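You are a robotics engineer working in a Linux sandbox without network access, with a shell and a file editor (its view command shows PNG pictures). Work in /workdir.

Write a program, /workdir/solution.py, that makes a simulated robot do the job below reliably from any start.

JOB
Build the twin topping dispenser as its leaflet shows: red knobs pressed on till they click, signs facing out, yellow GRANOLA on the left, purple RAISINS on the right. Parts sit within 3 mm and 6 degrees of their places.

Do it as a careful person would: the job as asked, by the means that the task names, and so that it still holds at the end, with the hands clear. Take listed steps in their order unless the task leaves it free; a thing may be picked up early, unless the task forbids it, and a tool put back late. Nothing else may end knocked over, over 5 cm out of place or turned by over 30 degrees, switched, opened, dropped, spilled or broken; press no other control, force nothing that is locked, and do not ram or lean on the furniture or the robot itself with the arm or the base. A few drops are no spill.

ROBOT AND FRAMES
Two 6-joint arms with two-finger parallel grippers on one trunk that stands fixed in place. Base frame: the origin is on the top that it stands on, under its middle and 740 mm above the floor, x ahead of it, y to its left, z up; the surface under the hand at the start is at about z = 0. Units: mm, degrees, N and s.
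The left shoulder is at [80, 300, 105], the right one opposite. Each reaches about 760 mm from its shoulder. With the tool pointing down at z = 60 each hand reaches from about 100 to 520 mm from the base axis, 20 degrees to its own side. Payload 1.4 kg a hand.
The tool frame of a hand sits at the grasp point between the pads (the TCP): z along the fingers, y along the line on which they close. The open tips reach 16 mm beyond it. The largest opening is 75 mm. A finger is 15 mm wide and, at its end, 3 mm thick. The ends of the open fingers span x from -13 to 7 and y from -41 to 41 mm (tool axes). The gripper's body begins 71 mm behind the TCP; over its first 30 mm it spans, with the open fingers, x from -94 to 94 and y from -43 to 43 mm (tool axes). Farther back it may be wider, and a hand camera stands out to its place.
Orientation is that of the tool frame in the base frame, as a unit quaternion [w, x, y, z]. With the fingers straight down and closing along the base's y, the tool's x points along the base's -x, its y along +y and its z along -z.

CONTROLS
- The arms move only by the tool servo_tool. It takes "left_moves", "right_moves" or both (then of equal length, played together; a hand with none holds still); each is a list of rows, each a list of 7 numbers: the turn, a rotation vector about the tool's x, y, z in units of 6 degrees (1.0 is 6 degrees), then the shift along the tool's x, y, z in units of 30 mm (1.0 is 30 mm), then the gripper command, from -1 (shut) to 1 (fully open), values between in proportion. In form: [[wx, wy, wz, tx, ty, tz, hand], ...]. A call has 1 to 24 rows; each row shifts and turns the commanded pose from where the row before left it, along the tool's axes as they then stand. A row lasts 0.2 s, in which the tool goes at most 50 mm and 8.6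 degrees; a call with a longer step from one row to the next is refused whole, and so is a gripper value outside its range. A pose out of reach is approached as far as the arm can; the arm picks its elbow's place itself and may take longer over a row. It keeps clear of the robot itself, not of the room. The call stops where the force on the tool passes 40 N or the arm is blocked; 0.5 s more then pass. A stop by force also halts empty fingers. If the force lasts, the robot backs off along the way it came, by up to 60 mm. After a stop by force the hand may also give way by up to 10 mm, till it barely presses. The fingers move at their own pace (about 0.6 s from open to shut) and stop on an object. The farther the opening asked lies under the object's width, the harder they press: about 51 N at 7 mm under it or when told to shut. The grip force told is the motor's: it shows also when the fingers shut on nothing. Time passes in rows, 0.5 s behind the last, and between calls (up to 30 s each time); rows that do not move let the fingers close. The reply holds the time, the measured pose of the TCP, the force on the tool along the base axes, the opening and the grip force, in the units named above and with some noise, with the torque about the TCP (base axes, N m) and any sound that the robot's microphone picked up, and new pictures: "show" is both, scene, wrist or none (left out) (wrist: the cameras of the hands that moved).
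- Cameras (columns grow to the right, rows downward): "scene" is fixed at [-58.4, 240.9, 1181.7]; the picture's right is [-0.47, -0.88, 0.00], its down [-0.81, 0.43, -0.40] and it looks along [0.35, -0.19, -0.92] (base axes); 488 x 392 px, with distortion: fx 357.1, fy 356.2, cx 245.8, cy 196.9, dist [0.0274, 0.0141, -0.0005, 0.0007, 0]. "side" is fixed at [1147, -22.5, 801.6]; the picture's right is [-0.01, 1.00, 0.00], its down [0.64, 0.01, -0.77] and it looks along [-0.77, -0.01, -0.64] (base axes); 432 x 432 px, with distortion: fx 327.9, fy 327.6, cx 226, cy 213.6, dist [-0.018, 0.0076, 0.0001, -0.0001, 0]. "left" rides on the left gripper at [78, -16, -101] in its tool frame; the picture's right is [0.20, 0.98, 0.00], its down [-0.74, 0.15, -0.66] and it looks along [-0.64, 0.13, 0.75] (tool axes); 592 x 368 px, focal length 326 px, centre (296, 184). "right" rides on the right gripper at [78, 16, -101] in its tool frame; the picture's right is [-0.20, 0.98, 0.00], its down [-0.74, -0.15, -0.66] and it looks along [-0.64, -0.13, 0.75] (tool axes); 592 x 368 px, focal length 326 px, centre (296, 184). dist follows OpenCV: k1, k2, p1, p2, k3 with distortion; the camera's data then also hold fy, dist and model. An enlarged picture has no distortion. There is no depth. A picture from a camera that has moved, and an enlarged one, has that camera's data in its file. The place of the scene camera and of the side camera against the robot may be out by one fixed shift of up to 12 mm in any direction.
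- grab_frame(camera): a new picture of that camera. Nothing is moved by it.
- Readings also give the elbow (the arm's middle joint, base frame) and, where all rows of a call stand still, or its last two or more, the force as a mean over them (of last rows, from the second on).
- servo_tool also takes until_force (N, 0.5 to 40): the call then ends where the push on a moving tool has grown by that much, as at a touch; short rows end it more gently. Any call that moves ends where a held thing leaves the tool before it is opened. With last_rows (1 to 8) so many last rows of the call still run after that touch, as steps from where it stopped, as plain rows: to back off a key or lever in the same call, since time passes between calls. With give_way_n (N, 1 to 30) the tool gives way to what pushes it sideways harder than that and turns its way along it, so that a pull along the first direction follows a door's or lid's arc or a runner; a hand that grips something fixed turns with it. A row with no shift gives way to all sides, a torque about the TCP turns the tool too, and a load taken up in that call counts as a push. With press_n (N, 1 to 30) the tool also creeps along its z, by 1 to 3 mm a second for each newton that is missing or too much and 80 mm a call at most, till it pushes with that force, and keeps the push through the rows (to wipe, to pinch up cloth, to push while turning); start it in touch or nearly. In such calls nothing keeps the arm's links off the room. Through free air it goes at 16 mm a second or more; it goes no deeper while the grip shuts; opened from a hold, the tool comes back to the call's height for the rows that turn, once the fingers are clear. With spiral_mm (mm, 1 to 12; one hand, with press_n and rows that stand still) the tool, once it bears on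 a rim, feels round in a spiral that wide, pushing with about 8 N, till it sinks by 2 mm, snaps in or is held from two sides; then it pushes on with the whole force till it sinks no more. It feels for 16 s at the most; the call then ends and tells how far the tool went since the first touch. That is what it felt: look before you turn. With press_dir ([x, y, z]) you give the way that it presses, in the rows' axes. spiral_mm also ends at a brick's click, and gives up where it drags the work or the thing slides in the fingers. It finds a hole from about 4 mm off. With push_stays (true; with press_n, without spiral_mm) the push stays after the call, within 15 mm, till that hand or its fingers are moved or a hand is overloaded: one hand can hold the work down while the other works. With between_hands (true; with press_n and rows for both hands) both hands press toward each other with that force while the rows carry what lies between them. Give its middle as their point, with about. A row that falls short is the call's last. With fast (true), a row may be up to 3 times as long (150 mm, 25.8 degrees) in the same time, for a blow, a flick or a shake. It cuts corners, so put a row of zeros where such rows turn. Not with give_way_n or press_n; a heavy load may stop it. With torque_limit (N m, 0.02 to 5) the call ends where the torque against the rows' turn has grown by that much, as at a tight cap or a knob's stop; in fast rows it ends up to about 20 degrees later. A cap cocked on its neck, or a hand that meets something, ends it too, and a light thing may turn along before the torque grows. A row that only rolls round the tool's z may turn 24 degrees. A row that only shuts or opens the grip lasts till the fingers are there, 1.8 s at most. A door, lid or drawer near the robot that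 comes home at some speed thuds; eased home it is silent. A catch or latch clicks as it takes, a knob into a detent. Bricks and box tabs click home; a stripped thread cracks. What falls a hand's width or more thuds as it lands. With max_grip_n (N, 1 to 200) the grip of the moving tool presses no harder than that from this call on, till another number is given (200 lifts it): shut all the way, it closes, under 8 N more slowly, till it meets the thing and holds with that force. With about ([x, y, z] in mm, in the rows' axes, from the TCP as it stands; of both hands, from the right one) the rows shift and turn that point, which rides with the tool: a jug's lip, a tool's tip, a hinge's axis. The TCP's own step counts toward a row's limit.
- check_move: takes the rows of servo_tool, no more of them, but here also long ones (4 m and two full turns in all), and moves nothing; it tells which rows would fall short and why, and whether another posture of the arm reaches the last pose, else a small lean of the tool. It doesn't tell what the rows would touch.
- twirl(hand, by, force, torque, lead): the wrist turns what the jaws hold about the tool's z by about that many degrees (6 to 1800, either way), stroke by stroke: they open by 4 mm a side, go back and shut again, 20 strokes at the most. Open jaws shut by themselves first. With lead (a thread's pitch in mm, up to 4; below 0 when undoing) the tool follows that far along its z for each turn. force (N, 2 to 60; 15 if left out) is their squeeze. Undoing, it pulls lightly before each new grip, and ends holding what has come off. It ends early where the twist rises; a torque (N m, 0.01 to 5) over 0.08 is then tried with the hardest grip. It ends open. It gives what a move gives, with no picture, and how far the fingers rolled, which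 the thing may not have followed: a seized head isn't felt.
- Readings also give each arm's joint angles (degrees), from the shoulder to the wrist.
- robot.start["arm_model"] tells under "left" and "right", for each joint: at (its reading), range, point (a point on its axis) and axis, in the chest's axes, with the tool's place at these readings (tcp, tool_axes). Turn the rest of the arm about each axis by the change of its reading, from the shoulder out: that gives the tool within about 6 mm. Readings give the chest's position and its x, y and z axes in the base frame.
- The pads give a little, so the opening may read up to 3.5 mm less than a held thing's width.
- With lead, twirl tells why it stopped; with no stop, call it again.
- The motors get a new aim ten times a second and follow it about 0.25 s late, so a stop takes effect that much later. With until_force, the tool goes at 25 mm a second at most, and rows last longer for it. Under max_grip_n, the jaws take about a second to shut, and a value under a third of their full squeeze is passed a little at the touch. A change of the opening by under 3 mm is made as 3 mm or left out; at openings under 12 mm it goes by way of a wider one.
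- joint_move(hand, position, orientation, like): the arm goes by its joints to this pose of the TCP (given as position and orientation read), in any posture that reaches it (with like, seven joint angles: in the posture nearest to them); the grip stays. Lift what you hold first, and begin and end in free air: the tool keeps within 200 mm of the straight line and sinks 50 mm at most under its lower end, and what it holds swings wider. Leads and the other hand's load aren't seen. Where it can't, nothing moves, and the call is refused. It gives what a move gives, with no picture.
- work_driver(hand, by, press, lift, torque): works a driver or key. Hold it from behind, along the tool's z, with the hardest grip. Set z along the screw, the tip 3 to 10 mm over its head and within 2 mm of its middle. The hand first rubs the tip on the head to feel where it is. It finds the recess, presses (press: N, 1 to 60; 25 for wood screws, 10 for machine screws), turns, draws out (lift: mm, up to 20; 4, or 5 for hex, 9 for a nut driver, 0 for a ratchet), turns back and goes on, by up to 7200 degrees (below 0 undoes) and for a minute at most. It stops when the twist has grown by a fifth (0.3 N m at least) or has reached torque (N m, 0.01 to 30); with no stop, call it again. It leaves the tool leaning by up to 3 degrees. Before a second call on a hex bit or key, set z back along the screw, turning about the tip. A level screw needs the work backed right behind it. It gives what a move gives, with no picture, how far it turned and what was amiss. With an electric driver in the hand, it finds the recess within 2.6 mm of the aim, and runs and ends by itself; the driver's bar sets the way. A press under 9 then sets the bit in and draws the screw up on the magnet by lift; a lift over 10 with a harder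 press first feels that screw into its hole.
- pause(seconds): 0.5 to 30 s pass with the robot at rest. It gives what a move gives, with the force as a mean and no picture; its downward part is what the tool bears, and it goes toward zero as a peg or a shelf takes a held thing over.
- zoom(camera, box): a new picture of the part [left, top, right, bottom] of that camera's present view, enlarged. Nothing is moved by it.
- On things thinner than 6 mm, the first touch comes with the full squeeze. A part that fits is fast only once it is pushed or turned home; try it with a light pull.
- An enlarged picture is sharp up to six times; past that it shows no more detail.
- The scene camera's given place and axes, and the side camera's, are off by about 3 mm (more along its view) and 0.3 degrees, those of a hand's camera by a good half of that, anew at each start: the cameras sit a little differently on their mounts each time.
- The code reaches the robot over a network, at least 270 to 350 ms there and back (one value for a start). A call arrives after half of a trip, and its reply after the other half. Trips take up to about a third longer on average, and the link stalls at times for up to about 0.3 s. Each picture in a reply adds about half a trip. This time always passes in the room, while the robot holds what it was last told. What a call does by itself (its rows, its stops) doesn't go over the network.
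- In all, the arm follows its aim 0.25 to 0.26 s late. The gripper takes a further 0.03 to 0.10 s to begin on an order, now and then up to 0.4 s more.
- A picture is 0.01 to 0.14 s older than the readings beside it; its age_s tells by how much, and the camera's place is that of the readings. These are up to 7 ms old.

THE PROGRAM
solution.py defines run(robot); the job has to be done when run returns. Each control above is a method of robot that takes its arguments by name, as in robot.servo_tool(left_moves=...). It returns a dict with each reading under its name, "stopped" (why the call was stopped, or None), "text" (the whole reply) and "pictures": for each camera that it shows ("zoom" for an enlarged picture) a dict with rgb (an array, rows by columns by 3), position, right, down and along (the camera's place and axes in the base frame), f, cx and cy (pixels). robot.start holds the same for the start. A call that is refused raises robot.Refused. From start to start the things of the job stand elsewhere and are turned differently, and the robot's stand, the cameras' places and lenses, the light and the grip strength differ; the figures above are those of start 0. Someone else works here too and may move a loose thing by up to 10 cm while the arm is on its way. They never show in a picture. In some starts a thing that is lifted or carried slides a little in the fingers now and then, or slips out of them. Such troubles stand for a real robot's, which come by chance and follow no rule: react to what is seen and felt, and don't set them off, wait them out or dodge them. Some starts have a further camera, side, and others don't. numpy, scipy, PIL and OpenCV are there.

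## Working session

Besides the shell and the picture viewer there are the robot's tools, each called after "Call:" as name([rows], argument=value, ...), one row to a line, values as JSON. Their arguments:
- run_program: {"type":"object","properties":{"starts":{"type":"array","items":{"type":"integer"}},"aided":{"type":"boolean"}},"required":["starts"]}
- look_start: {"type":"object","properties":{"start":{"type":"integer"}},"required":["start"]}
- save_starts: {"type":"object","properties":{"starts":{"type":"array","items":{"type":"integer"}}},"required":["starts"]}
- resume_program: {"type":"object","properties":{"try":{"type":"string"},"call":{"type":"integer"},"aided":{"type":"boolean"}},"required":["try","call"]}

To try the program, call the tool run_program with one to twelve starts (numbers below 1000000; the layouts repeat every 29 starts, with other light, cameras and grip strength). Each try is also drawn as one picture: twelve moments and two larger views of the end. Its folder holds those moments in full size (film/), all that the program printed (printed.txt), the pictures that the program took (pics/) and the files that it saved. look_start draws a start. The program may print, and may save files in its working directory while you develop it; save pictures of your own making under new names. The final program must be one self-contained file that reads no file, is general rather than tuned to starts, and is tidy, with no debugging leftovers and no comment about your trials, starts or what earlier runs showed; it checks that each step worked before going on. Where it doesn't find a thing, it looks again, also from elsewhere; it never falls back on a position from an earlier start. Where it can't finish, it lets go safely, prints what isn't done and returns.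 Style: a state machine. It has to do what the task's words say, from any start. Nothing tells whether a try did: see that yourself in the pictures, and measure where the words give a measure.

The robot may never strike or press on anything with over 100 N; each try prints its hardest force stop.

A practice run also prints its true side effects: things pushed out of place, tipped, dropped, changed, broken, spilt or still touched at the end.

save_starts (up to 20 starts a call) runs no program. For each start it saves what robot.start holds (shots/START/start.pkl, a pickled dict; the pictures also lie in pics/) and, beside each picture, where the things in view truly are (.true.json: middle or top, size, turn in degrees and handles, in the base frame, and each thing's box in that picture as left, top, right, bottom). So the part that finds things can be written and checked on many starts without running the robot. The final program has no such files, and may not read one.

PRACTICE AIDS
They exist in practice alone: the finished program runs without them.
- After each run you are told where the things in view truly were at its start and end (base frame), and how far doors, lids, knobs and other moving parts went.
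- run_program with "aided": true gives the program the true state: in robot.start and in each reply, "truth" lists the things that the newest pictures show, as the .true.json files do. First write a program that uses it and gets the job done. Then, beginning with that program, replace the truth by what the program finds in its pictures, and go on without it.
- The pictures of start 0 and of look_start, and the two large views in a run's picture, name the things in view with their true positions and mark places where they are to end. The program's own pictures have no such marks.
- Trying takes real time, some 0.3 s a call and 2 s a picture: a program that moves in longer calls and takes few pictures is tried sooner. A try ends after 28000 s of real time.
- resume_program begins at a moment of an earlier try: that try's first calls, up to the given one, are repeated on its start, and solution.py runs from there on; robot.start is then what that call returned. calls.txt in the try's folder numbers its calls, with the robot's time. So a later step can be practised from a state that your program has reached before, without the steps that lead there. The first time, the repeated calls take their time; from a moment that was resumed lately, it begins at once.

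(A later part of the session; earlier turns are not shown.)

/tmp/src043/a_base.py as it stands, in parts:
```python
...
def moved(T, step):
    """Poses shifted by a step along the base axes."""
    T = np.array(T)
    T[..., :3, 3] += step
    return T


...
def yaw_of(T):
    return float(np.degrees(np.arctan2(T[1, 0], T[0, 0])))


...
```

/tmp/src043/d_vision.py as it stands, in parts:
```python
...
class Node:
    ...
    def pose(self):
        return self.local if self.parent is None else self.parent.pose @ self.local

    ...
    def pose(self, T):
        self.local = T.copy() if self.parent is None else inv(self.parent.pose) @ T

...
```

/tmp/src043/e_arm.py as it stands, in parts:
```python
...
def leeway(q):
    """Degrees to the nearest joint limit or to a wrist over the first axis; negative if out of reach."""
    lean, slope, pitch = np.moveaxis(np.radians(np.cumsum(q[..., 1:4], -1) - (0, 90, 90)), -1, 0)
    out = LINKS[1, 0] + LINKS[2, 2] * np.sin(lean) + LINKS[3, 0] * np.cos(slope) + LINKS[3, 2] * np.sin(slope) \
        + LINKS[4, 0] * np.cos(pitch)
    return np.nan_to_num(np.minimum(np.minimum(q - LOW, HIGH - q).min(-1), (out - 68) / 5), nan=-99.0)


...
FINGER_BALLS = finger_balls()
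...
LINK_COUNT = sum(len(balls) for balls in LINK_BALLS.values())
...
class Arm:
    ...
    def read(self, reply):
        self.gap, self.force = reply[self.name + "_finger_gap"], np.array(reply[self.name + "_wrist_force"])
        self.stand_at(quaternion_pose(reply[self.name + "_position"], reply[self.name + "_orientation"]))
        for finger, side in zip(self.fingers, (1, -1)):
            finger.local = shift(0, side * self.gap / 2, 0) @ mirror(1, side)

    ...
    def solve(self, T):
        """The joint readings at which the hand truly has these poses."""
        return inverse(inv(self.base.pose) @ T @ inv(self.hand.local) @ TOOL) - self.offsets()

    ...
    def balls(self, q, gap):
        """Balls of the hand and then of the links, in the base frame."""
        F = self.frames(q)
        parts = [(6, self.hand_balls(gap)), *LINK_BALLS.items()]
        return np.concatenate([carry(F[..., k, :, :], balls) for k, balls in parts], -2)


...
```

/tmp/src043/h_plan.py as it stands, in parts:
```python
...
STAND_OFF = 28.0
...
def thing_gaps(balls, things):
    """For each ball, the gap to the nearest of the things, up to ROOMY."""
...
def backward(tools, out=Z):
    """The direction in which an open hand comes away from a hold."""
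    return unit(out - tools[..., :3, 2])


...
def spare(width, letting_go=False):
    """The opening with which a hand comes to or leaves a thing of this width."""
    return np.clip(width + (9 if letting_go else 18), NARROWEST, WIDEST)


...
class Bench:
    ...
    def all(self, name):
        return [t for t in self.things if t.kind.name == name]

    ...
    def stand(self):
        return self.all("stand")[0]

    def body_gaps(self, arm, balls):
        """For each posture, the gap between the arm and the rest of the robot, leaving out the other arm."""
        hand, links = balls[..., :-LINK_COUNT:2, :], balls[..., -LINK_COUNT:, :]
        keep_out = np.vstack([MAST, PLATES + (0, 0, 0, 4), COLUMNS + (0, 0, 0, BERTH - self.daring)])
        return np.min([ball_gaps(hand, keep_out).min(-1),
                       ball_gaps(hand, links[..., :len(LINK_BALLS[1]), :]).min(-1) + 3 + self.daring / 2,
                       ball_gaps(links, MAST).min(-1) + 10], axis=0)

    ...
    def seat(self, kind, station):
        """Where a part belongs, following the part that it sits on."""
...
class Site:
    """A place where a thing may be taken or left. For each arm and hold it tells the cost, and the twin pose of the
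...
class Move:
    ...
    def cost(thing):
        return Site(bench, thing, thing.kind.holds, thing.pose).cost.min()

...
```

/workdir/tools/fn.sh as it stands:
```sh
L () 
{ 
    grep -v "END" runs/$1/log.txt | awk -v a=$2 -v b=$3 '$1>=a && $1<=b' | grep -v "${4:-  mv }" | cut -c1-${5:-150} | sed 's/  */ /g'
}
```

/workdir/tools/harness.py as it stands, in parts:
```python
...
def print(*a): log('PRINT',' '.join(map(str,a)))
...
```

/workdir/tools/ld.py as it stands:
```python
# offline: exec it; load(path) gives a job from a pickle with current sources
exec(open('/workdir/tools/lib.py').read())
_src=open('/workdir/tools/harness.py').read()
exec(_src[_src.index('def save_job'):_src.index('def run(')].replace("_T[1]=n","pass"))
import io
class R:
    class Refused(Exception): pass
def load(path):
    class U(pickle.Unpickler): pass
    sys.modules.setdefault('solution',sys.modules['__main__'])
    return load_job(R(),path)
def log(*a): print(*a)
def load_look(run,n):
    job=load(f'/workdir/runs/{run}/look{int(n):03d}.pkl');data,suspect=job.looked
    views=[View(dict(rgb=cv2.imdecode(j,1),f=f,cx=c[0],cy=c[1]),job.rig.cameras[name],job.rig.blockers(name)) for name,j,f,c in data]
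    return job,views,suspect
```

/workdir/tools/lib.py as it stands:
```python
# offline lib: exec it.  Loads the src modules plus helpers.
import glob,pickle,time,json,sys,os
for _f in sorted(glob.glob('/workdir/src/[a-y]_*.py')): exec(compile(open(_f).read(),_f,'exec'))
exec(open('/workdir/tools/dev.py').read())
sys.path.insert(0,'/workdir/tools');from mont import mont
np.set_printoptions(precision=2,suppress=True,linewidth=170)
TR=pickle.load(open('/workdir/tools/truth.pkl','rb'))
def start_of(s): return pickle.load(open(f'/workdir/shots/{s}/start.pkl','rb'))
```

```bash
cd /workdir; . tools/fn.sh; L 043_start117 1380 1600 | cut -c1-200 | head -90
```

```text
1391.3 c767 look150 ri 0.3s d [ 0.0 -0.1 0.0 0.1 0.0 -0.1] *656/0.44 hop 97/0.34
1395.6 c768 == line_up hopper right st 1 cost 3.2 w 4 [ 0.0 0.0 34.0] [0.0 0.0 0.0] cpu 221
1396.7 c772 look151 ri+le+sc 1.1s d [ 0.1 0.0 -0.0 0.1 0.2 0.0] *3017/0.41 sta 256/0.48 whe 51/0.17 hop 884/0.27
1396.7 c772 miss [ 0.0 0.0 34.0] 0.56 [ 0.2 0.0 -0.1 1.1 -0.2 0.8] Terr [ 0.2 -0.6 -0.9] tilt 0/0 yaw -1/-1
1396.7 c772 == line_up hopper right st 1 cost 3.2 w 4 [ 0.0 0.0 34.0] [0.0 0.0 0.0] cpu 223
1402.1 c776 look152 ri+le+sc 0.8s d [ 0.0 0.0 -0.0 -0.1 0.0 0.0] *3075/0.40 sta 306/0.47 whe 44/0.15 hop 1031/0.30
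1402.1 c776 miss [ 0.0 0.0 11.5] 0.18 [ 0.2 0.0 -0.3 0.2 -0.2 -0.5] Terr [ 0.1 -0.7 -0.2] tilt 0/0 yaw -0/-1
1402.1 c776 == insert hopper right st 1 cost 3.2 w 4 [ 0.0 0.0 34.0] [0.0 0.0 0.0] cpu 225
1409.2 c779 == release hopper right st 1 cost 3.2 w 4 [ 0.0 0.0 34.0] [0.0 0.0 0.0] cpu 225
1413.0 c781 == inspect hopper right st 1 cost 3.2 w 4 [ 0.0 0.0 34.0] [0.0 0.0 0.0] cpu 225
1413.0 c784 look153 ri+le+sc 1.7s d [ 0.0 -0.0 0.0 0.3 0.2 0.2] *2893/0.41 sta 330/0.48 hou 36/0.25
1413.0 c784 proof hop 2893/0.41
1413.0 c784 PRINT hopper 1: [ 0.0 -0.0 0.1 0.3 0.2 0.2] TRUE [ 0.1 1.2 -0.6] yaw 0 tilt 0
1413.0 c784 == choose cpu 226
1413.0 c786 == approach granola right st 0 relay cost 15.1 w 50 [ 0.0 0.0 20.0] [0.0 0.0 0.0] cpu 235
1430.7 c788 look154 ri 0.1s d [-0.0 -0.0 0.1 0.2 -0.1 -0.0] *34/0.80 
1435.9 c790 look155 ri 0.1s d [-0.0 -0.0 0.2 0.1 -0.1 -0.0] *43/0.83 sta 57/0.53
1435.9 c790 == grasp granola right st 0 relay cost 15.1 w 50 [ 0.0 0.0 20.0] [0.0 0.0 0.0] cpu 236
1445.6 c796 == carry granola right st 0 relay cost 15.1 w 50 [ 0.0 0.0 20.0] [0.0 0.0 0.0] cpu 236
1445.6 c797 look156 ri 0.2s d [-0.7 0.0 0.4 -0.0 0.7 -0.5] *45/0.72 sta 54/0.53
1445.6 c798 TEXT right hand would fall short: row 11, 12, 13, 14, 15, 16, 17, 18, 19, 20, 21, 22, 23, 24 (row 11: the arm would meet the other arm; sh
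1470.7 c803 look157 ri 0.1s d [-0.3 0.1 0.2 -0.0 -0.0 -0.0] *45/0.63 
1474.9 c804 == set_down granola right st 0 relay cost 14.9 w 50 [ 0.0 0.0 20.0] [0.0 0.0 0.0] cpu 245
1474.9 c805 CHANGE [ 1.3 -0.1 0.0 0.0 -1.5 -6.8]
1474.9 c805 look158 ri 0.1s d [ 0.7 -0.0 0.1 0.0 0.0 -0.3] *45/0.65 
1474.9 c806 look159 ri+sc 0.1s d [ 0.1 0.4 -0.0 -0.5 -0.1 0.1] *88/0.62 
1482.8 c811 look160 ri 0.1s d [-0.0 0.0 0.1 1.8 1.7 -0.0] *43/0.85 
1482.8 c811 == choose cpu 246
1482.8 c812 TEXT right hand would fall short: row 3, 4, 5, 6, 7, 8, 9, 10, 11, 12, 13, 14, 15, 16, 17, 18, 19, 20, 21, 22, 23, 24 (row 3: the arm woul
1482.8 c813 TEXT right hand would fall short: row 3, 4, 5, 6, 7, 8, 9, 10, 11, 12, 13, 14, 15 (row 3: the arm would meet the other arm; short by 4.0 m
1482.8 c813 == approach granola right st 0 cost 2.6 w 4 [ 0.0 -11.0 42.0] [ 0.0 0.6 20.0] cpu 250
1482.8 c814 look161 ri 0.1s d [-0.0 -0.0 -0.0 0.0 -0.0 0.0] *43/0.84 
1497.0 c817 look162 ri 0.1s d [ 0.0 0.0 0.0 -0.3 -0.6 -0.0] *48/0.74 
1497.0 c817 == grasp granola right st 0 cost 2.6 w 4 [ 0.0 -11.0 42.0] [ 0.0 0.6 20.0] cpu 250
1504.5 c821 == carry granola right st 0 cost 2.6 w 5 [ 0.0 -11.0 42.0] [ 0.0 0.6 20.0] cpu 250
1504.5 c822 look163 ri 0.1s d [ 0.1 0.5 -0.3 -1.2 0.1 0.6] *36/0.65 
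1504.5 c823 TEXT right hand would fall short: row 3, 4, 5, 6, 7, 8, 9, 10 (row 3: the arm would meet the other arm; short by 27.0 mm and 1.0 degrees; 
1514.6 c826 look164 ri 0.1s d [ 0.1 0.2 -0.4 -0.2 0.2 0.1] *36/0.59 
1518.0 c827 == line_up granola right st 0 cost 2.5 w 5 [ 0.0 -11.0 42.0] [ 0.0 0.6 20.0] cpu 252
1519.2 c831 look165 ri+le+sc 0.8s d [ 0.3 -0.8 0.2 1.8 -0.1 0.4] *152/0.65 sta 155/0.34 hop 2246/0.35
1519.2 c831 miss [ 0.0 -11.0 42.0] 1.81 [ 0.5 -1.1 0.1 2.3 -0.3 0.8] Terr [0.5 0.6 0. ] tilt 4/0 yaw 0/-1
1519.2 c831 == line_up granola right st 0 cost 2.5 w 5 [ 0.0 -11.0 42.0] [ 0.0 0.6 20.0] cpu 253
1525.9 c837 look166 ri+le+sc 0.8s d [ 0.0 -0.0 0.1 0.2 -0.1 0.0] *150/0.63 sta 200/0.48
1525.9 c837 miss [ 0.0 -0.2 29.0] 0.64 [-0.2 0.3 0.3 0.1 -1.1 0.5] Terr [0. 0.4 0.3] tilt 3/0 yaw -0/-1
1529.7 c841 look167 ri+le+sc 0.6s d [-0.1 0.1 0.0 0.0 -0.1 0.1] *152/0.61 sta 195/0.47
1529.7 c841 miss [ 0.0 -0.2 29.0] 0.59 [-0.2 0.2 0.2 0.7 -0.1 0.4] Terr [ 0.5 0.3 -0.6] tilt 3/0 yaw 0/-1
1529.7 c841 == insert granola right st 0 cost 2.5 w 5 [ 0.0 -11.0 42.0] [ 0.0 0.6 20.0] cpu 255
1536.2 c847 look168 ri+le+si 1.3s d [ 0.1 -0.2 0.2 0.0 1.3 0.2] *2460/0.42 sta 279/0.46 pan 51/0.32
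1540.3 c848 == release granola right st 0 cost 2.5 w 5 [ 0.0 -11.0 42.0] [ 0.0 0.6 20.0] cpu 256
1544.0 c850 == inspect granola right st 0 cost 2.5 w 5 [ 0.0 -11.0 42.0] [ 0.0 0.6 20.0] cpu 256
1544.0 c853 look169 ri+le+sc 0.8s d [ 0.3 -0.2 -0.1 1.5 0.0 0.1] *124/0.66 sta 284/0.44 hou 144/0.36
1544.0 c853 proof gra 124/0.66
1544.0 c853 PRINT granola 0: [ 0.3 -0.2 -0.2 1.4 0.2 -0.0] TRUE [0.7 0.4 0. ] yaw 1 tilt 0
1544.0 c853 == choose cpu 257
1544.0 c853 == choose cpu 261
1544.0 c853 == choose cpu 264
1544.0 c853 == choose cpu 267
1544.0 c853 PRINT choose: no hand can bring the raisins to its place
1544.0 c853 == recover raisins left st 1 cost inf w 4 [ 0.0 -11.0 42.0] [ 0.0 0.6 14.0] cpu 272
1544.0 c853 == survey cpu 272
1579.0 c863 == choose cpu 273
1579.0 c863 == confirm cpu 273
1594.8 c866 RATE raisins 0.62
1594.8 c866 RATE raisins 0.63
1594.8 c866 RATE raisins 0.31
1594.8 c866 RATE raisins 0.29
1594.8 c866 RATE raisins 0.26
1594.8 c866 RATE raisins 0.28
1594.8 c866 RATE raisins 0.37
1594.8 c866 RATE raisins 0.35
1594.8 c866 RATE raisins 0.30
1594.8 c866 RATE raisins 0.38
1594.8 c866 RATE raisins 0.36
1594.8 c867 look170 ri 0.1s d [-0.0 -0.0 0.2 0.8 -0.5 -0.0] *47/0.70 
1594.8 c867 proof rai 47/0.70
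1594.8 c867 RATE raisins 0.69
1594.8 c867 == choose cpu 288
1594.8 c867 == read_signs cpu 288
```

```bash
cd /workdir; grep -E "raisins|granola" runs/043_start117/log.txt | grep -E "== (approach|set_down|carry)" | cut -c1-130 | sed 's/  */ /g' | head -20; cat > /tmp/a.py <<'E'
exec(open('/workdir/tools/ld.py').read())
job=load('/workdir/runs/043_start117/job853.pkl');b=job.bench
print('daring',b.daring,len(b.taboo))
for t in b.things: print(t.kind.name,t.middle,round(yaw_of(t.pose)),t.station,t.relays)
t=b.all('raisins')[0]
for d in (0,4,12):
    b.daring=d
    src=Site(b,t,t.kind.holds,t.pose);seat=Site(b,t,t.kind.holds,station=1)
    print(d,'src',np.isfinite(src.cost).sum(1),src.cost.min(1),'seat',np.isfinite(seat.cost).sum(1),seat.cost.min(1),seat.pose[:3,3])
E
python /tmp/a.py
```

```text
1159.5 c638 == approach granola right st None relay cost 0.9 w 4 [ 0.0 0.0 20.0] [0.0 0.0 0.0] cpu 183
1179.5 c648 == carry granola right st None relay cost 0.9 w 5 [ 0.0 0.0 20.0] [0.0 0.0 0.0] cpu 184
1188.2 c653 == set_down granola right st None relay cost 0.0 w 5 [ 0.0 0.0 20.0] [0.0 0.0 0.0] cpu 185
1195.5 c661 == approach raisins right st None relay cost 0.2 w 50 [ 0.0 0.0 20.0] [0.0 0.0 0.0] cpu 188
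1216.8 c672 == carry raisins right st None relay cost 0.2 w 50 [ 0.0 0.0 20.0] [0.0 0.0 0.0] cpu 189
1224.6 c677 == set_down raisins right st None relay cost 0.0 w 50 [ 0.0 0.0 20.0] [0.0 0.0 0.0] cpu 189
1413.0 c786 == approach granola right st 0 relay cost 15.1 w 50 [ 0.0 0.0 20.0] [0.0 0.0 0.0] cpu 235
1445.6 c796 == carry granola right st 0 relay cost 15.1 w 50 [ 0.0 0.0 20.0] [0.0 0.0 0.0] cpu 236
1474.9 c804 == set_down granola right st 0 relay cost 14.9 w 50 [ 0.0 0.0 20.0] [0.0 0.0 0.0] cpu 245
1482.8 c813 == approach granola right st 0 cost 2.6 w 4 [ 0.0 -11.0 42.0] [ 0.0 0.6 20.0] cpu 250
1504.5 c821 == carry granola right st 0 cost 2.6 w 5 [ 0.0 -11.0 42.0] [ 0.0 0.6 20.0] cpu 250
1661.1 c887 == approach raisins right st 1 cost 8.3 w 4 [ 0.0 -11.0 42.0] [ 0.0 0.6 17.0] cpu 308
1681.5 c897 == carry raisins right st 1 cost 8.3 w 5 [ 0.0 -11.0 42.0] [ 0.0 0.6 17.0] cpu 308
daring 12 0
leaflet [ 673.52 -302.41  130.02] -90 None 0
stand [ 300.33 -336.62   53.98] 179 None 0
pan [ 367.07 -311.42   21.09] 178 0 1
pan [ 234.99 -308.21   21.55] 178 1 0
wheel [ 367.23 -327.15  126.64] 179 0 0
wheel [ 236.05 -326.06  127.01] 179 1 0
knob [ 368.11 -284.85  126.5 ] -1 0 0
granola [ 367.05 -287.95  212.45] 179 0 2
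raisins [ 298.82 -101.68   18.  ] -45 None 1
rack [ 506.14 -324.37    6.6 ] 91 None 0
housing [ 235.12 -335.12  115.16] 179 1 0
housing [ 367.18 -337.53  114.77] 179 0 0
cover [ 495.57 -508.55   15.43] 1 None 0
cover [ 493.31 -103.36   15.3 ] 83 None 0
chute [ 234.65 -335.38   76.17] 118 1 1
hopper [ 234.84 -331.44  180.69] 179 1 0
hopper [ 367.42 -334.66  180.18] 179 0 1
knob [ 237.46 -283.74  127.3 ] -2 1 1
chute [ 367.56 -336.89   75.75] -61 0 0
0 src [20 29] [0.26 0.  ] seat [10  0] [2.54  inf] [ 236.08 -284.65  194.94]
4 src [20 29] [0.26 0.  ] seat [10  0] [2.54  inf] [ 236.08 -284.65  194.94]
12 src [20 29] [0.26 0.  ] seat [10  0] [2.54  inf] [ 236.08 -284.65  194.94]
```

View /workdir/runs/043_start117/film.png

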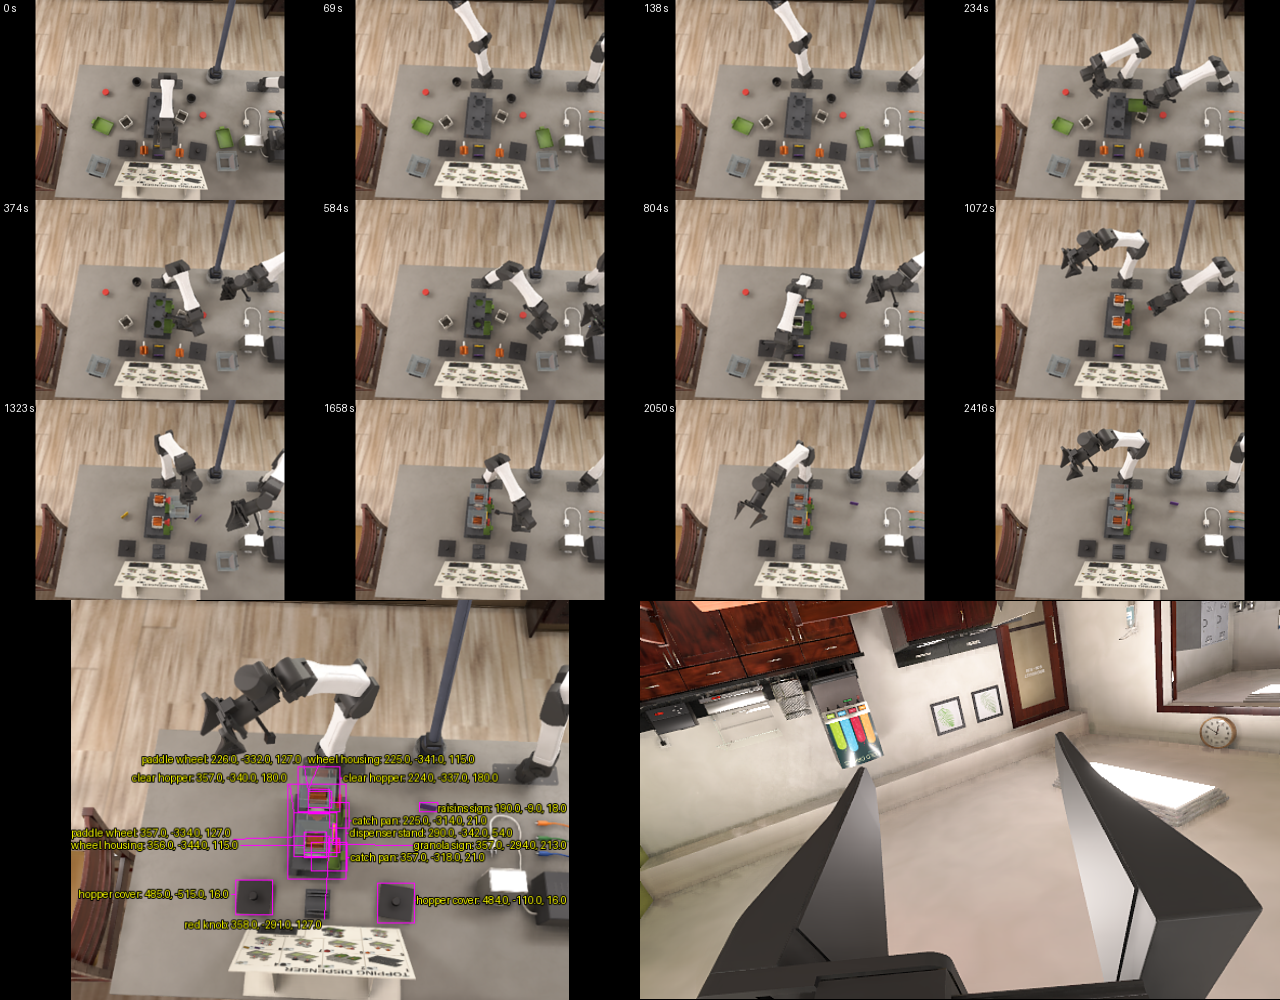

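```bash
cd /workdir; . tools/fn.sh; L 043_start117 1655 1760 | cut -c1-170 | head -30; sed -n 262,278p src/h_plan.py; cat src/e_arm.py
```

```text
1661.1 c884 look173 ri 0.1s d [ 0.0 -0.0 0.0 0.5 0.1 0.0] *66/0.64 
1661.1 c885 LETTER (np.float64(-1.0), np.float32(18.376213)) yaw -46 true -45.0
1661.1 c885 == choose cpu 308
1661.1 c887 == approach raisins right st 1 cost 8.3 w 4 [ 0.0 -11.0 42.0] [ 0.0 0.6 17.0] cpu 308
1661.1 c888 look174 ri 0.1s d [ 0.0 -0.0 0.0 0.0 0.0 -0.0] *66/0.65 
1671.9 c891 look175 ri 0.1s d [-0.0 0.0 0.3 0.0 -0.3 0.0] *49/0.76 
1671.9 c891 == grasp raisins right st 1 cost 8.3 w 4 [ 0.0 -11.0 42.0] [ 0.0 0.6 17.0] cpu 308
1681.5 c897 == carry raisins right st 1 cost 8.3 w 5 [ 0.0 -11.0 42.0] [ 0.0 0.6 17.0] cpu 308
1681.5 c898 look176 ri 0.1s d [ 0.1 0.8 -0.3 -0.8 0.1 0.1] *37/0.81 
1681.5 c898 == lay_aside raisins right st 1 cost 8.3 w 5 [ 0.0 -11.0 42.0] [ 0.0 0.6 17.0] cpu 310
1689.9 c900 FORGET raisins [200.3 -1.0 22.7]
1693.7 c902 == survey cpu 310
1705.4 c910 ADD raisins [201.0 -3.8 22.0] 1.28 
1705.4 c910 == choose cpu 313
1705.4 c910 == confirm cpu 313
1723.1 c913 RATE raisins 0.65
1723.1 c913 RATE raisins 0.71
1723.1 c913 RATE raisins 0.31
1723.1 c913 RATE raisins 0.07
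1723.1 c913 RATE raisins 0.09
1723.1 c913 RATE raisins 0.07
1723.1 c913 RATE raisins 0.08
1723.1 c913 RATE raisins 0.13
1723.1 c913 RATE raisins 0.13
1723.1 c913 RATE raisins 0.07
1723.1 c913 RATE raisins 0.06
1723.1 c914 look177 ri 0.1s d [ 0.0 -0.0 -0.0 0.3 -0.1 -0.0] *39/0.72 
1723.1 c914 proof rai 39/0.72
1723.1 c914 RATE raisins 0.72
1723.1 c914 == choose cpu 325
    def supposing(self, thing, station):
        """For a while, take a part to be in its seat."""
        local, thing.pose = thing.local, self.seat(thing.kind, station)
        try:
            yield
        finally:
            thing.local = local

    def free_spots(self, thing, count=7):
        """Spots on the table, far apart, with room for the thing and a hand."""
        grid = np.array([(x, y, 25, 0) for x in range(100, 561, 20) for y in range(-640, 641, 20)], float)
        others = [t for t in self.things if t is not thing]
        size = 0.8 * thing.shape.radius + norm(thing.shape.middle[:2])
        gap = np.min([thing_gaps(grid + (0, 0, 0, size), others), ball_gaps(grid, FURNITURE) - size - 25,
                      self.chart.gaps(grid, "doubtful") - size - 10], axis=0)
        spots = []
        worth = np.where(gap > min(12, gap.max() - 1), gap, -999)

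# ---------------------------------------------------------------- the arms

LOW = np.array([-148.0, -88.0, 22.0, -89.0, -84.0, -119.0])
HIGH = np.array([148.0, 118.0, 175.0, 89.0, 84.0, 119.0])
LINKS = np.array([[0, 0, 0], [20, 0, 0], [0, 0, 264], [245, 0, 60], [74, 0, 0], [0, 0, 0]], float)
JOINT_AXES = (2, 1, 1, 1, 2, 0)
TOOL = shift(166.3, 0, -44) @ turn(Y, 90)
WIDEST, NARROWEST = 75.0, 14.0
BASE_DOUBT = (0.5, 0.6, 0.1, 10, 6, 2.5)
JOINT_DOUBT = (0.8, 0.6, 0.6, 2.8, 2.3, 3.5)
MOUNT_DOUBT = (0.2, 0.2, 0.2, 1.2, 1.2, 1.2)
FRICTION = np.array([0.13, 0.24, 0.3, 0.3, 0.18, 0.16])
STIFFNESS = 1000 * np.array([80, 80, 80, 10, 10, 10])
WOBBLE = np.array([0.25, 0.25, 0.25, 1.0, 1.0, 1.0])


def link_steps(q):
    """Each link's pose in the link before it, for joint angles of any leading shape."""
    a = np.radians(np.asarray(q, float) - (0, 0, 90, 0, 0, 0))
    step = np.zeros(a.shape + (4, 4))
    step[..., :3, 3], step[..., 3, 3] = LINKS, 1
    for k, axis in enumerate(JOINT_AXES):
        i, j = (axis + 1) % 3, (axis + 2) % 3
        step[..., k, axis, axis] = 1
        step[..., k, i, i] = step[..., k, j, j] = np.cos(a[..., k])
        step[..., k, j, i], step[..., k, i, j] = np.sin(a[..., k]), -np.sin(a[..., k])
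    return step


def frames(base, q, tool=TOOL):
    """Poses of the six links and the tool."""
    chain = list(itertools.accumulate(np.moveaxis(link_steps(q), -3, 0), np.matmul, initial=base))[1:]
    return np.stack(chain + [chain[-1] @ tool], -3)


def inverse(T):
    """Joint angles for tool poses seen from the shoulder; NaN where the arm is too short."""
    x, y, z = T[..., :3, 0], T[..., :3, 1], T[..., :3, 2]
    wrist = T[..., :3, 3] - TOOL[0, 3] * z + TOOL[2, 3] * x
    heading = np.arctan2(wrist[..., 1], wrist[..., 0])
    c, s = np.cos(heading), np.sin(heading)
    swing = np.arcsin(np.clip(c * z[..., 1] - s * z[..., 0], -1, 1))
    pitch = np.arctan2(-z[..., 2], c * z[..., 0] + s * z[..., 1])
    pitch = np.where(pitch < -np.pi / 2, pitch + 2 * np.pi, pitch)
    up = np.stack([np.sin(pitch) * c, np.sin(pitch) * s, np.cos(pitch)], -1)
    roll = np.arctan2((y * up).sum(-1), -(x * up).sum(-1))
    u = np.hypot(wrist[..., 0], wrist[..., 1]) - LINKS[1, 0] - LINKS[4, 0] * np.cos(pitch)
    v = wrist[..., 2] + LINKS[4, 0] * np.sin(pitch)
    upper, fore, span = LINKS[2, 2], norm(LINKS[3]), np.hypot(u, v)
    cosine = (upper ** 2 + span ** 2 - fore ** 2) / (2 * upper * span)
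    lean = np.arctan2(u, v) - np.arccos(np.where(np.abs(cosine) <= 1, cosine, np.nan))
    slope = np.arctan2(upper * np.cos(lean) - v, u - upper * np.sin(lean)) + np.arctan2(LINKS[3, 2], LINKS[3, 0])
    return np.degrees(np.stack([heading, lean, slope - lean + np.pi / 2, pitch - slope, swing, roll], -1))


def leeway(q):
    """Degrees to the nearest joint limit or to a wrist over the first axis; negative if out of reach."""
    lean, slope, pitch = np.moveaxis(np.radians(np.cumsum(q[..., 1:4], -1) - (0, 90, 90)), -1, 0)
    out = LINKS[1, 0] + LINKS[2, 2] * np.sin(lean) + LINKS[3, 0] * np.cos(slope) + LINKS[3, 2] * np.sin(slope) \
        + LINKS[4, 0] * np.cos(pitch)
    return np.nan_to_num(np.minimum(np.minimum(q - LOW, HIGH - q).min(-1), (out - 68) / 5), nan=-99.0)


def row_of_balls(first, last, radius, count):
    return np.c_[np.linspace(first, last, count), np.full(count, radius)]


def finger_balls():
    """Balls (x, y, z, r) that fill the finger on the side of +y when the gripper is shut."""
    rows = ((14, -8, 2, 3), (9, -14, 2.5, 3), (3, -22, 3.3, 3), (-4, -30, 4.2, 3), (-12, -37, 5.3, 3),
            (-22, -45, 6.6, 3), (-34, -57, 8.3, 4), (-48, -76, 10, 4), (-63, -97, 12, 5))
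    return np.vstack([row_of_balls((x + r, r, z), (7 - r, r, z), r, count) for z, x, r, count in rows])


def body_balls(camera):
    rails = [row_of_balls((-85, y, -75), (-4, y, -75), 17, 4) for y in (-29, 0, 29)]
    head = camera + (5, 0, -7)
    return np.vstack(rails + [row_of_balls((-44, 0, -105), (-44, 0, -165), 35, 3), [(-82, 0, -98, 20), (*head, 21)],
                              row_of_balls((-8, 5, -117), head - (22, 0, 0), 9, 5)])


FINGER_BALLS = finger_balls()
LINK_BALLS = {1: row_of_balls((0, 0, 0), (0, 0, 264), (50, 44, 40, 39, 40, 45, 50), 7),
              2: row_of_balls((35, 0, 55), (245, 0, 60), (48, 43, 39, 39, 43, 46), 6),
              3: np.vstack([row_of_balls((74, 0, 35), (74, 0, 72), 44, 2), [(30, 0, 45, 48)]])}
LINK_COUNT = sum(len(balls) for balls in LINK_BALLS.values())
MAST = np.vstack([[(0, 0, 10, 58)], row_of_balls((0, 0, 60), (-119, 4, 658), 36, 14), [(-119, 4, 700, 55)]])
PLATES = np.vstack([row_of_balls((60, y - 80, -18), (60, y + 80, -18), 48, 5) for y in (300, -300)])
COLUMNS = np.vstack([row_of_balls((60, y, 40), (60, y, 90), 52, 2) for y in (300, -300)])
FURNITURE = np.vstack([MAST, PLATES, COLUMNS])


class Arm:
    """One arm: what it reads, what it was last told, and where its hand truly is."""

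    def __init__(self, name, belief, start, finger):
        self.name, self.belief = name, belief
        self.shoulder = shift(60, 300 * SIDE[name], 105)
        self.base = parent = Node(self.shoulder)
        belief.doubt(self.base, BASE_DOUBT)
        self.links, self.joints = [], []
        for axis, spread in zip(JOINT_AXES, JOINT_DOUBT):
            self.links.append(Node(np.eye(4), parent))
            parent = Node(np.eye(4), self.links[-1], basis=np.eye(6)[:, [axis]])
            self.joints.append(parent)
            belief.doubt(parent, [spread])
        self.hand = Node(TOOL, parent)
        belief.doubt(self.hand, WOBBLE)
        reading = quaternion_pose(start[name + "_position"], start[name + "_orientation"])
        camera = camera_pose(start["pictures"][name])
        self.picture_bias = camera[:3, 3] - apply(reading, (78, -16 * SIDE[name], -101))
        self.mount = inv(reading) @ moved(camera, -self.picture_bias)
        self.camera = Node(self.mount, self.hand)
        belief.doubt(self.camera, MOUNT_DOUBT)
        self.fingers = [Node(mirror(1, side), self.hand, finger) for side in (1, -1)]
        self.body = body_balls(self.mount[:3, 3])
        self.q, self.load, self.opening, self.trail = np.zeros(6), None, WIDEST, []
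        self.jolted = self.adrift = False
        self.read(start)
        self.rest()

    def rest(self):
        """Take it that the robot's command for this arm is where the arm is."""
        self.aim, self.goal, self.trim, self.heading = self.reading, self.q, np.zeros(6), np.zeros(6)

    def catch_up(self):
        """The robot's own command may come away from the aim, most of all at a stop. In free air the reading tells how."""
        due, (spin, slide) = self.reading_at(self.goal + self.trim), (1, 1) if self.adrift else (0.2, 0.35)
        error = twist(inv(due) @ self.reading)
        self.aim, self.adrift = self.aim @ untwist(error * np.repeat((spin, slide), 3)), False

    def commands(self, path):
        """Poses that lead the hand through joint readings: friction makes each joint trail in the way it last went."""
        leads, self.trim = [], self.trim * np.exp(-norm(path[-1] - self.goal) / 150)
        for step in np.diff([self.q, *path], axis=0):
            self.heading = np.clip(self.heading + step / (0.25 * FRICTION), -1, 1)
            leads.append(FRICTION * self.heading)
        return self.trimmed(path + leads)

    def trimmed(self, q):
        """The poses to ask for, so that the soft joints come to these readings under the load."""
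        if self.load is not None:
            middles = (self.frames(q)[:, 6] @ self.load.local @ shift(self.load.shape.middle))[:, :3, 3]
            q = q + self.load.kind.weight * self.bend(q, middles)[..., 2]
        return self.reading_at(np.clip(q + self.trim, LOW - 0.5, HIGH + 0.5))

    def read(self, reply):
        self.gap, self.force = reply[self.name + "_finger_gap"], np.array(reply[self.name + "_wrist_force"])
        self.stand_at(quaternion_pose(reply[self.name + "_position"], reply[self.name + "_orientation"]))
        for finger, side in zip(self.fingers, (1, -1)):
            finger.local = shift(0, side * self.gap / 2, 0) @ mirror(1, side)

    def read_picture(self, picture):
        self.stand_at(moved(camera_pose(picture), -self.picture_bias) @ inv(self.mount))

    def stand_at(self, reading):
        """Take a new reading of the tool; what the joints' offsets don't explain fades with the way gone."""
        q = inverse(inv(self.shoulder) @ reading)
        q = self.q if np.isnan(q).any() else q
        keep = np.exp(-0.005 - norm(q - self.q) / 40)
        self.q, self.reading = q, reading
        self.hand.local = blend(TOOL, self.hand.local, keep)
        self.belief.doubt(self.hand, WOBBLE * np.sqrt(1 - keep ** 2), keep)
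        for link, step in zip(self.links, link_steps(q)):
            link.local = step

    def lag(self):
        """How many mm the hand still lacks to its goal."""
        return apart(self.reading_at(self.goal), self.reading)[0]

    def stray(self):
        """How far the load, or else the fingers, are from where the goal has them."""
        points = FINGER_BALLS[:15, :3] if self.load is None else apply(self.load.local, self.load.shape.skin)
        return float(np.linalg.norm(apply(self.reading_at(self.goal), points) - apply(self.reading, points), axis=1).mean())

    def offsets(self):
        return np.array([rotvec(joint.local)[axis] for joint, axis in zip(self.joints, JOINT_AXES)])

    def solve(self, T):
        """The joint readings at which the hand truly has these poses."""
        return inverse(inv(self.base.pose) @ T @ inv(self.hand.local) @ TOOL) - self.offsets()

    def frames(self, q):
        return frames(self.base.pose, q + self.offsets(), self.hand.local)

    def reading_at(self, q):
        return frames(self.shoulder, q)[..., 6, :, :]

    def bend(self, q, point):
        """By how many degrees each joint's command has to lead for each newton that is pushed through a point."""
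        F = self.frames(q)
        axes = np.stack([F[..., k, :3, axis] for k, axis in enumerate(JOINT_AXES)], -2)
        return np.degrees(cross(axes, point[..., None, :] - F[..., :6, :3, 3])) / STIFFNESS[:, None]

    def hand_balls(self, gap):
        """Balls (x, y, z, r) of the hand in its own frame, for openings of any leading shape."""
        finger = FINGER_BALLS + np.multiply.outer(np.asarray(gap) / 2, (0, 1, 0, 0))[..., None, :]
        body = np.broadcast_to(self.body, finger.shape[:-2] + self.body.shape)
        return np.concatenate([finger, finger * (1, -1, 1, 1), body], -2)

    def balls(self, q, gap):
        """Balls of the hand and then of the links, in the base frame."""
        F = self.frames(q)
        parts = [(6, self.hand_balls(gap)), *LINK_BALLS.items()]
        return np.concatenate([carry(F[..., k, :, :], balls) for k, balls in parts], -2)


class Push:
    """An arm that bears on a point. Each soft joint is led by just what the force takes, so the hand keeps its attitude."""

    def __init__(self, arm, point):
        self.arm, self.point, self.rest, self.start, self.bend = arm, point, arm.goal, arm.q, arm.bend(arm.goal, point)
        self.lead, self.trail = np.nan_to_num(inverse(inv(arm.shoulder) @ arm.aim) - arm.goal), arm.trail

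    def goals(self, force, sways):
        """The joint readings to aim at, making up for what the arm and the work have yielded, with the line of the
        force shifted by each of the sways."""
        lost = np.linalg.lstsq(self.bend, self.arm.q - self.start, rcond=None)[0]
        lost *= min(0.6 * norm(force) / (norm(lost) + 1e-9), 1)
        leads = [self.arm.bend(self.rest, self.point + sway) @ (force + lost) for sway in sways]
        return np.clip(self.rest + leads, LOW + 1 - self.lead, HIGH - 1 - self.lead)


def carry(T, balls):
    centres = balls[..., :3] @ np.swapaxes(T[..., :3, :3], -1, -2) + T[..., None, :3, 3]
    return np.concatenate([centres, np.broadcast_to(balls[..., 3:], centres.shape[:-1] + (1,))], -1)
```

```bash
cd /workdir; cat > /tmp/a.py <<'E'
exec(open('/workdir/tools/ld.py').read())
job=load('/workdir/runs/043_start117/job853.pkl');b=job.bench
t=b.all('raisins')[0];H=t.kind.holds
seat=Site(b,t,H,station=1)
for k in np.flatnonzero(np.isfinite(seat.cost[0])): print('L',k,'w',H[k][1],'z',H[k][0][:3,2],'x',H[k][0][:3,0],'%.1f'%seat.cost[0,k])
arm=b.rig.arms['right']
ways=t.kind.ways@b.stand.pose[:3,:3].T
for k,h in enumerate(H):
    for w in ways[1:2]:
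        tool=seat.pose@h[0]
        if tool[2,2]>0.3: continue
        held=moved(tool,w[-1]);away=backward(tool,seat.out)
        stops=[moved(held,d*away) for d in (0,12,STAND_OFF)]+[moved(tool,o) for o in (w[0],w[:2].mean(0),w[1],w[-1])]
        q=arm.solve(np.array(stops));lw=leeway(q)
        if lw[0]>-4:
            op=np.where(np.arange(7)<3,spare(h[1],True),h[1]);balls=arm.balls(q,op);slack=np.minimum(balls[...,3],12)/2
            g=(thing_gaps(balls,seat.others)-slack)
            print('R',k,h[1],'z',h[0][:3,2],'x',h[0][:3,0],'lw',lw.round(0),'gap %.1f'%g.min(),g.min(0).argmin(),'body %.1f'%(b.body_gaps(arm,balls).min()-3),q[0].round(0))
print(len(FINGER_BALLS),len(balls[0]),LINK_COUNT)
E
python /tmp/a.py
```

```text
L 129 w 50 z [0.   0.99 0.16] x [ 0.    0.16 -0.99] 2.5
L 130 w 50 z [0. 1. 0.] x [ 0.  0. -1.] 2.8
L 131 w 50 z [ 0.    0.99 -0.16] x [-0.   -0.16 -0.99] 2.9
L 132 w 50 z [ 0.    0.95 -0.31] x [-0.   -0.31 -0.95] 2.7
L 133 w 50 z [ 0.    0.89 -0.45] x [-0.   -0.45 -0.89] 2.9
L 190 w 50 z [0.   0.99 0.16] x [ 0.    0.16 -0.99] 3.1
L 191 w 50 z [0. 1. 0.] x [ 0.  0. -1.] 5.4
L 192 w 50 z [ 0.    0.99 -0.16] x [-0.   -0.16 -0.99] 4.5
L 193 w 50 z [ 0.    0.95 -0.31] x [-0.   -0.31 -0.95] 3.8
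L 194 w 50 z [ 0.    0.89 -0.45] x [-0.   -0.45 -0.89] 3.5
R 54 4 z [-0.81  0.   -0.59] x [ 0.59 -0.   -0.81] lw [-3. -4. -5. -2. -3. -3. -3.] gap 1.1 33 body 67.2 [ 29. -53. 114.  69. -26.  15.]
R 55 4 z [-0.71  0.   -0.71] x [ 0.71 -0.   -0.71] lw [ 1.  0. -1.  2.  1.  1.  1.] gap 1.4 33 body 73.5 [ 21. -45. 108.  75. -17.  12.]
R 56 4 z [-0.59  0.   -0.81] x [ 0.81 -0.   -0.59] lw [6. 5. 1. 2. 4. 6. 6.] gap 2.0 33 body 73.0 [ 15. -37. 101.  81. -12.  10.]
R 57 4 z [-0.45  0.   -0.89] x [ 0.89 -0.   -0.45] lw [ 1. -2. -5. -5. -3. -1.  1.] gap 2.7 33 body 62.0 [ 12. -29.  95.  88.  -9.   9.]
31 100 16
```

```bash
cd /workdir; sed -n 105,178p src/b_shape.py; cat tools/mk.sh; cat tools/x4.py | head -20
```

```text
        self.hider_middles = np.array([(p[2].max(0) + p[2].min(0)) / 2 for p in opaque])
        self.hider_radii = np.array([norm(np.ptp(p[2], axis=0)) / 2 for p in opaque])
        self.panes = [p[0].astype(np.float32) for p in self.pieces if not p[1]]
        self.sample_edges(V)
        self.skin = spread_out(np.vstack([self.points, self.inner]), int(15 + 0.7 * self.radius))
        self.inner = np.random.default_rng(0).permutation(np.array(self.inner))[:40]
        self.sample_distances()
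        return self

    def sample_edges(self, V):
        """Put points along the edges, leaving out those that are seams or lie inside."""
        i, j, n1, n2, smooth, clear, hulled = (np.array(c) for c in zip(*self.lines))
        length = np.linalg.norm(V[i] - V[j], axis=1)
        count = np.where(length < 1.2, 0, np.maximum(1, length // EDGE_STEP)).astype(int)
        line = np.repeat(np.arange(len(i)), count)
        along = (np.concatenate([np.arange(c) for c in count]) + 0.5) / count[line]
        points = V[i[line]] + along[:, None] * (V[j] - V[i])[line]
        run, out = unit(V[j] - V[i])[line], unit(n1 + n2)[line]
        angles = np.radians(np.arange(3, 360, 10))[:, None, None]
        ring = points + 0.12 * (np.cos(angles) * out + np.sin(angles) * cross(run, out))
        filled = np.zeros(ring.shape[:2], bool)
        for planes, _, corners in self.pieces:
            near = np.all((points > corners.min(0) - 0.2) & (points < corners.max(0) + 0.2), axis=1)
            filled[:, near] |= (ring[:, near] @ planes[:, :3].T + planes[:, 3]).max(-1) < 1e-4
        share = filled.mean(0)
        keep = ~hulled[line] | (np.abs(share - 0.5) > 0.04) & (share < 0.9) | smooth[line] & (share < 0.55)
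        hollow = hulled[line] & (share > 0.55)
        free = -(filled * 1.0 - 0.5)[:, :, None] * (ring - points)
        out = np.where(hollow[:, None], unit(free.sum(0)), out)
        self.points, self.run, self.out, self.hollow = points[keep], run[keep], out[keep], hollow[keep]
        self.line, self.along = line[keep], along[keep]
        self.n1, self.n2, self.smooth, self.clear = (a[self.line] for a in (n1, n2, smooth, clear))
        self.rank = (np.arange(len(self.line)) * 0.618034) % 1

    def sample_distances(self):
        """A grid of distances: from the pieces' faces close by, from the nearest filled cell farther off."""
        self.cell = float(np.clip(self.radius / 45, 2.0, 7.0))
        self.origin = self.lower - FIELD_BORDER
        size = ((self.upper + FIELD_BORDER - self.origin) / self.cell).astype(int) + 2
        near = np.full(size, 99, np.float32)
        for planes, _, corners in self.pieces:
            low, high = (((c - self.origin) / self.cell).astype(int) for c in (corners.min(0), corners.max(0)))
            part = tuple(slice(a - 3, b + 5) for a, b in zip(low, high))
            grid = np.moveaxis(np.mgrid[part], 0, -1) * self.cell + self.origin
            near[part] = np.minimum(near[part], (grid @ planes[:, :3].T + planes[:, 3]).max(-1))
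        far = ndimage.distance_transform_edt(near > 0.5 * self.cell).astype(np.float32) * self.cell
        self.field = np.where(near < 2 * self.cell, np.where(far > near + self.cell, far - 0.5 * self.cell, near), far)

    def distance(self, points):
        """How far points in the shape's own frame are from it."""
        near = np.clip(points, self.origin, self.upper + FIELD_BORDER)
        cells = np.moveaxis((near - self.origin) / self.cell, -1, 0)
        return ndimage.map_coordinates(self.field, cells, order=1) + np.linalg.norm(points - near, axis=-1)

    def hides(self, eye, points):
        """Which of the points lie behind this shape as seen from the eye, all in its own frame."""
        hidden = np.zeros(len(points), bool)
        rays = (points - eye).astype(np.float32)
        reach = np.linalg.norm(rays, axis=1)
        offset = self.hider_middles - eye
        ahead = offset @ (rays / reach[:, None]).T
        radii = self.hider_radii[:, None]
        close = ((offset ** 2).sum(1)[:, None] - ahead ** 2 < radii ** 2) & (ahead - radii < reach)
        for k in np.flatnonzero(close.any(1)):
            which = np.flatnonzero(close[k] & ~hidden)
            hidden[which] = pierce(self.hiders[k], eye, rays[which])
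        return hidden

    def veils(self, eye, points):
        """Which of the points show only dimly, through a clear wall."""
        dim = np.zeros(len(points), bool)
        for planes in self.panes:
            dim |= pierce(planes, eye, points - eye)
        return dim
#!/bin/bash
# dev build: tools/mk.sh "conf dict" [experiment.py]
cd /workdir; echo "${1:-{\}}" > tools/conf.txt; cat src/[a-y]_*.py tools/dev.py tools/harness.py $2 > solution.py; python -m py_compile solution.py
def experiment(job):
    if job.rig.robot.start['t']>0:
        job.rig.__dict__.setdefault('snaps',0);job.__dict__.setdefault('hold',None)
        if _conf.get('state'): job.state=getattr(job,_conf['state'])
    drive(job)
```

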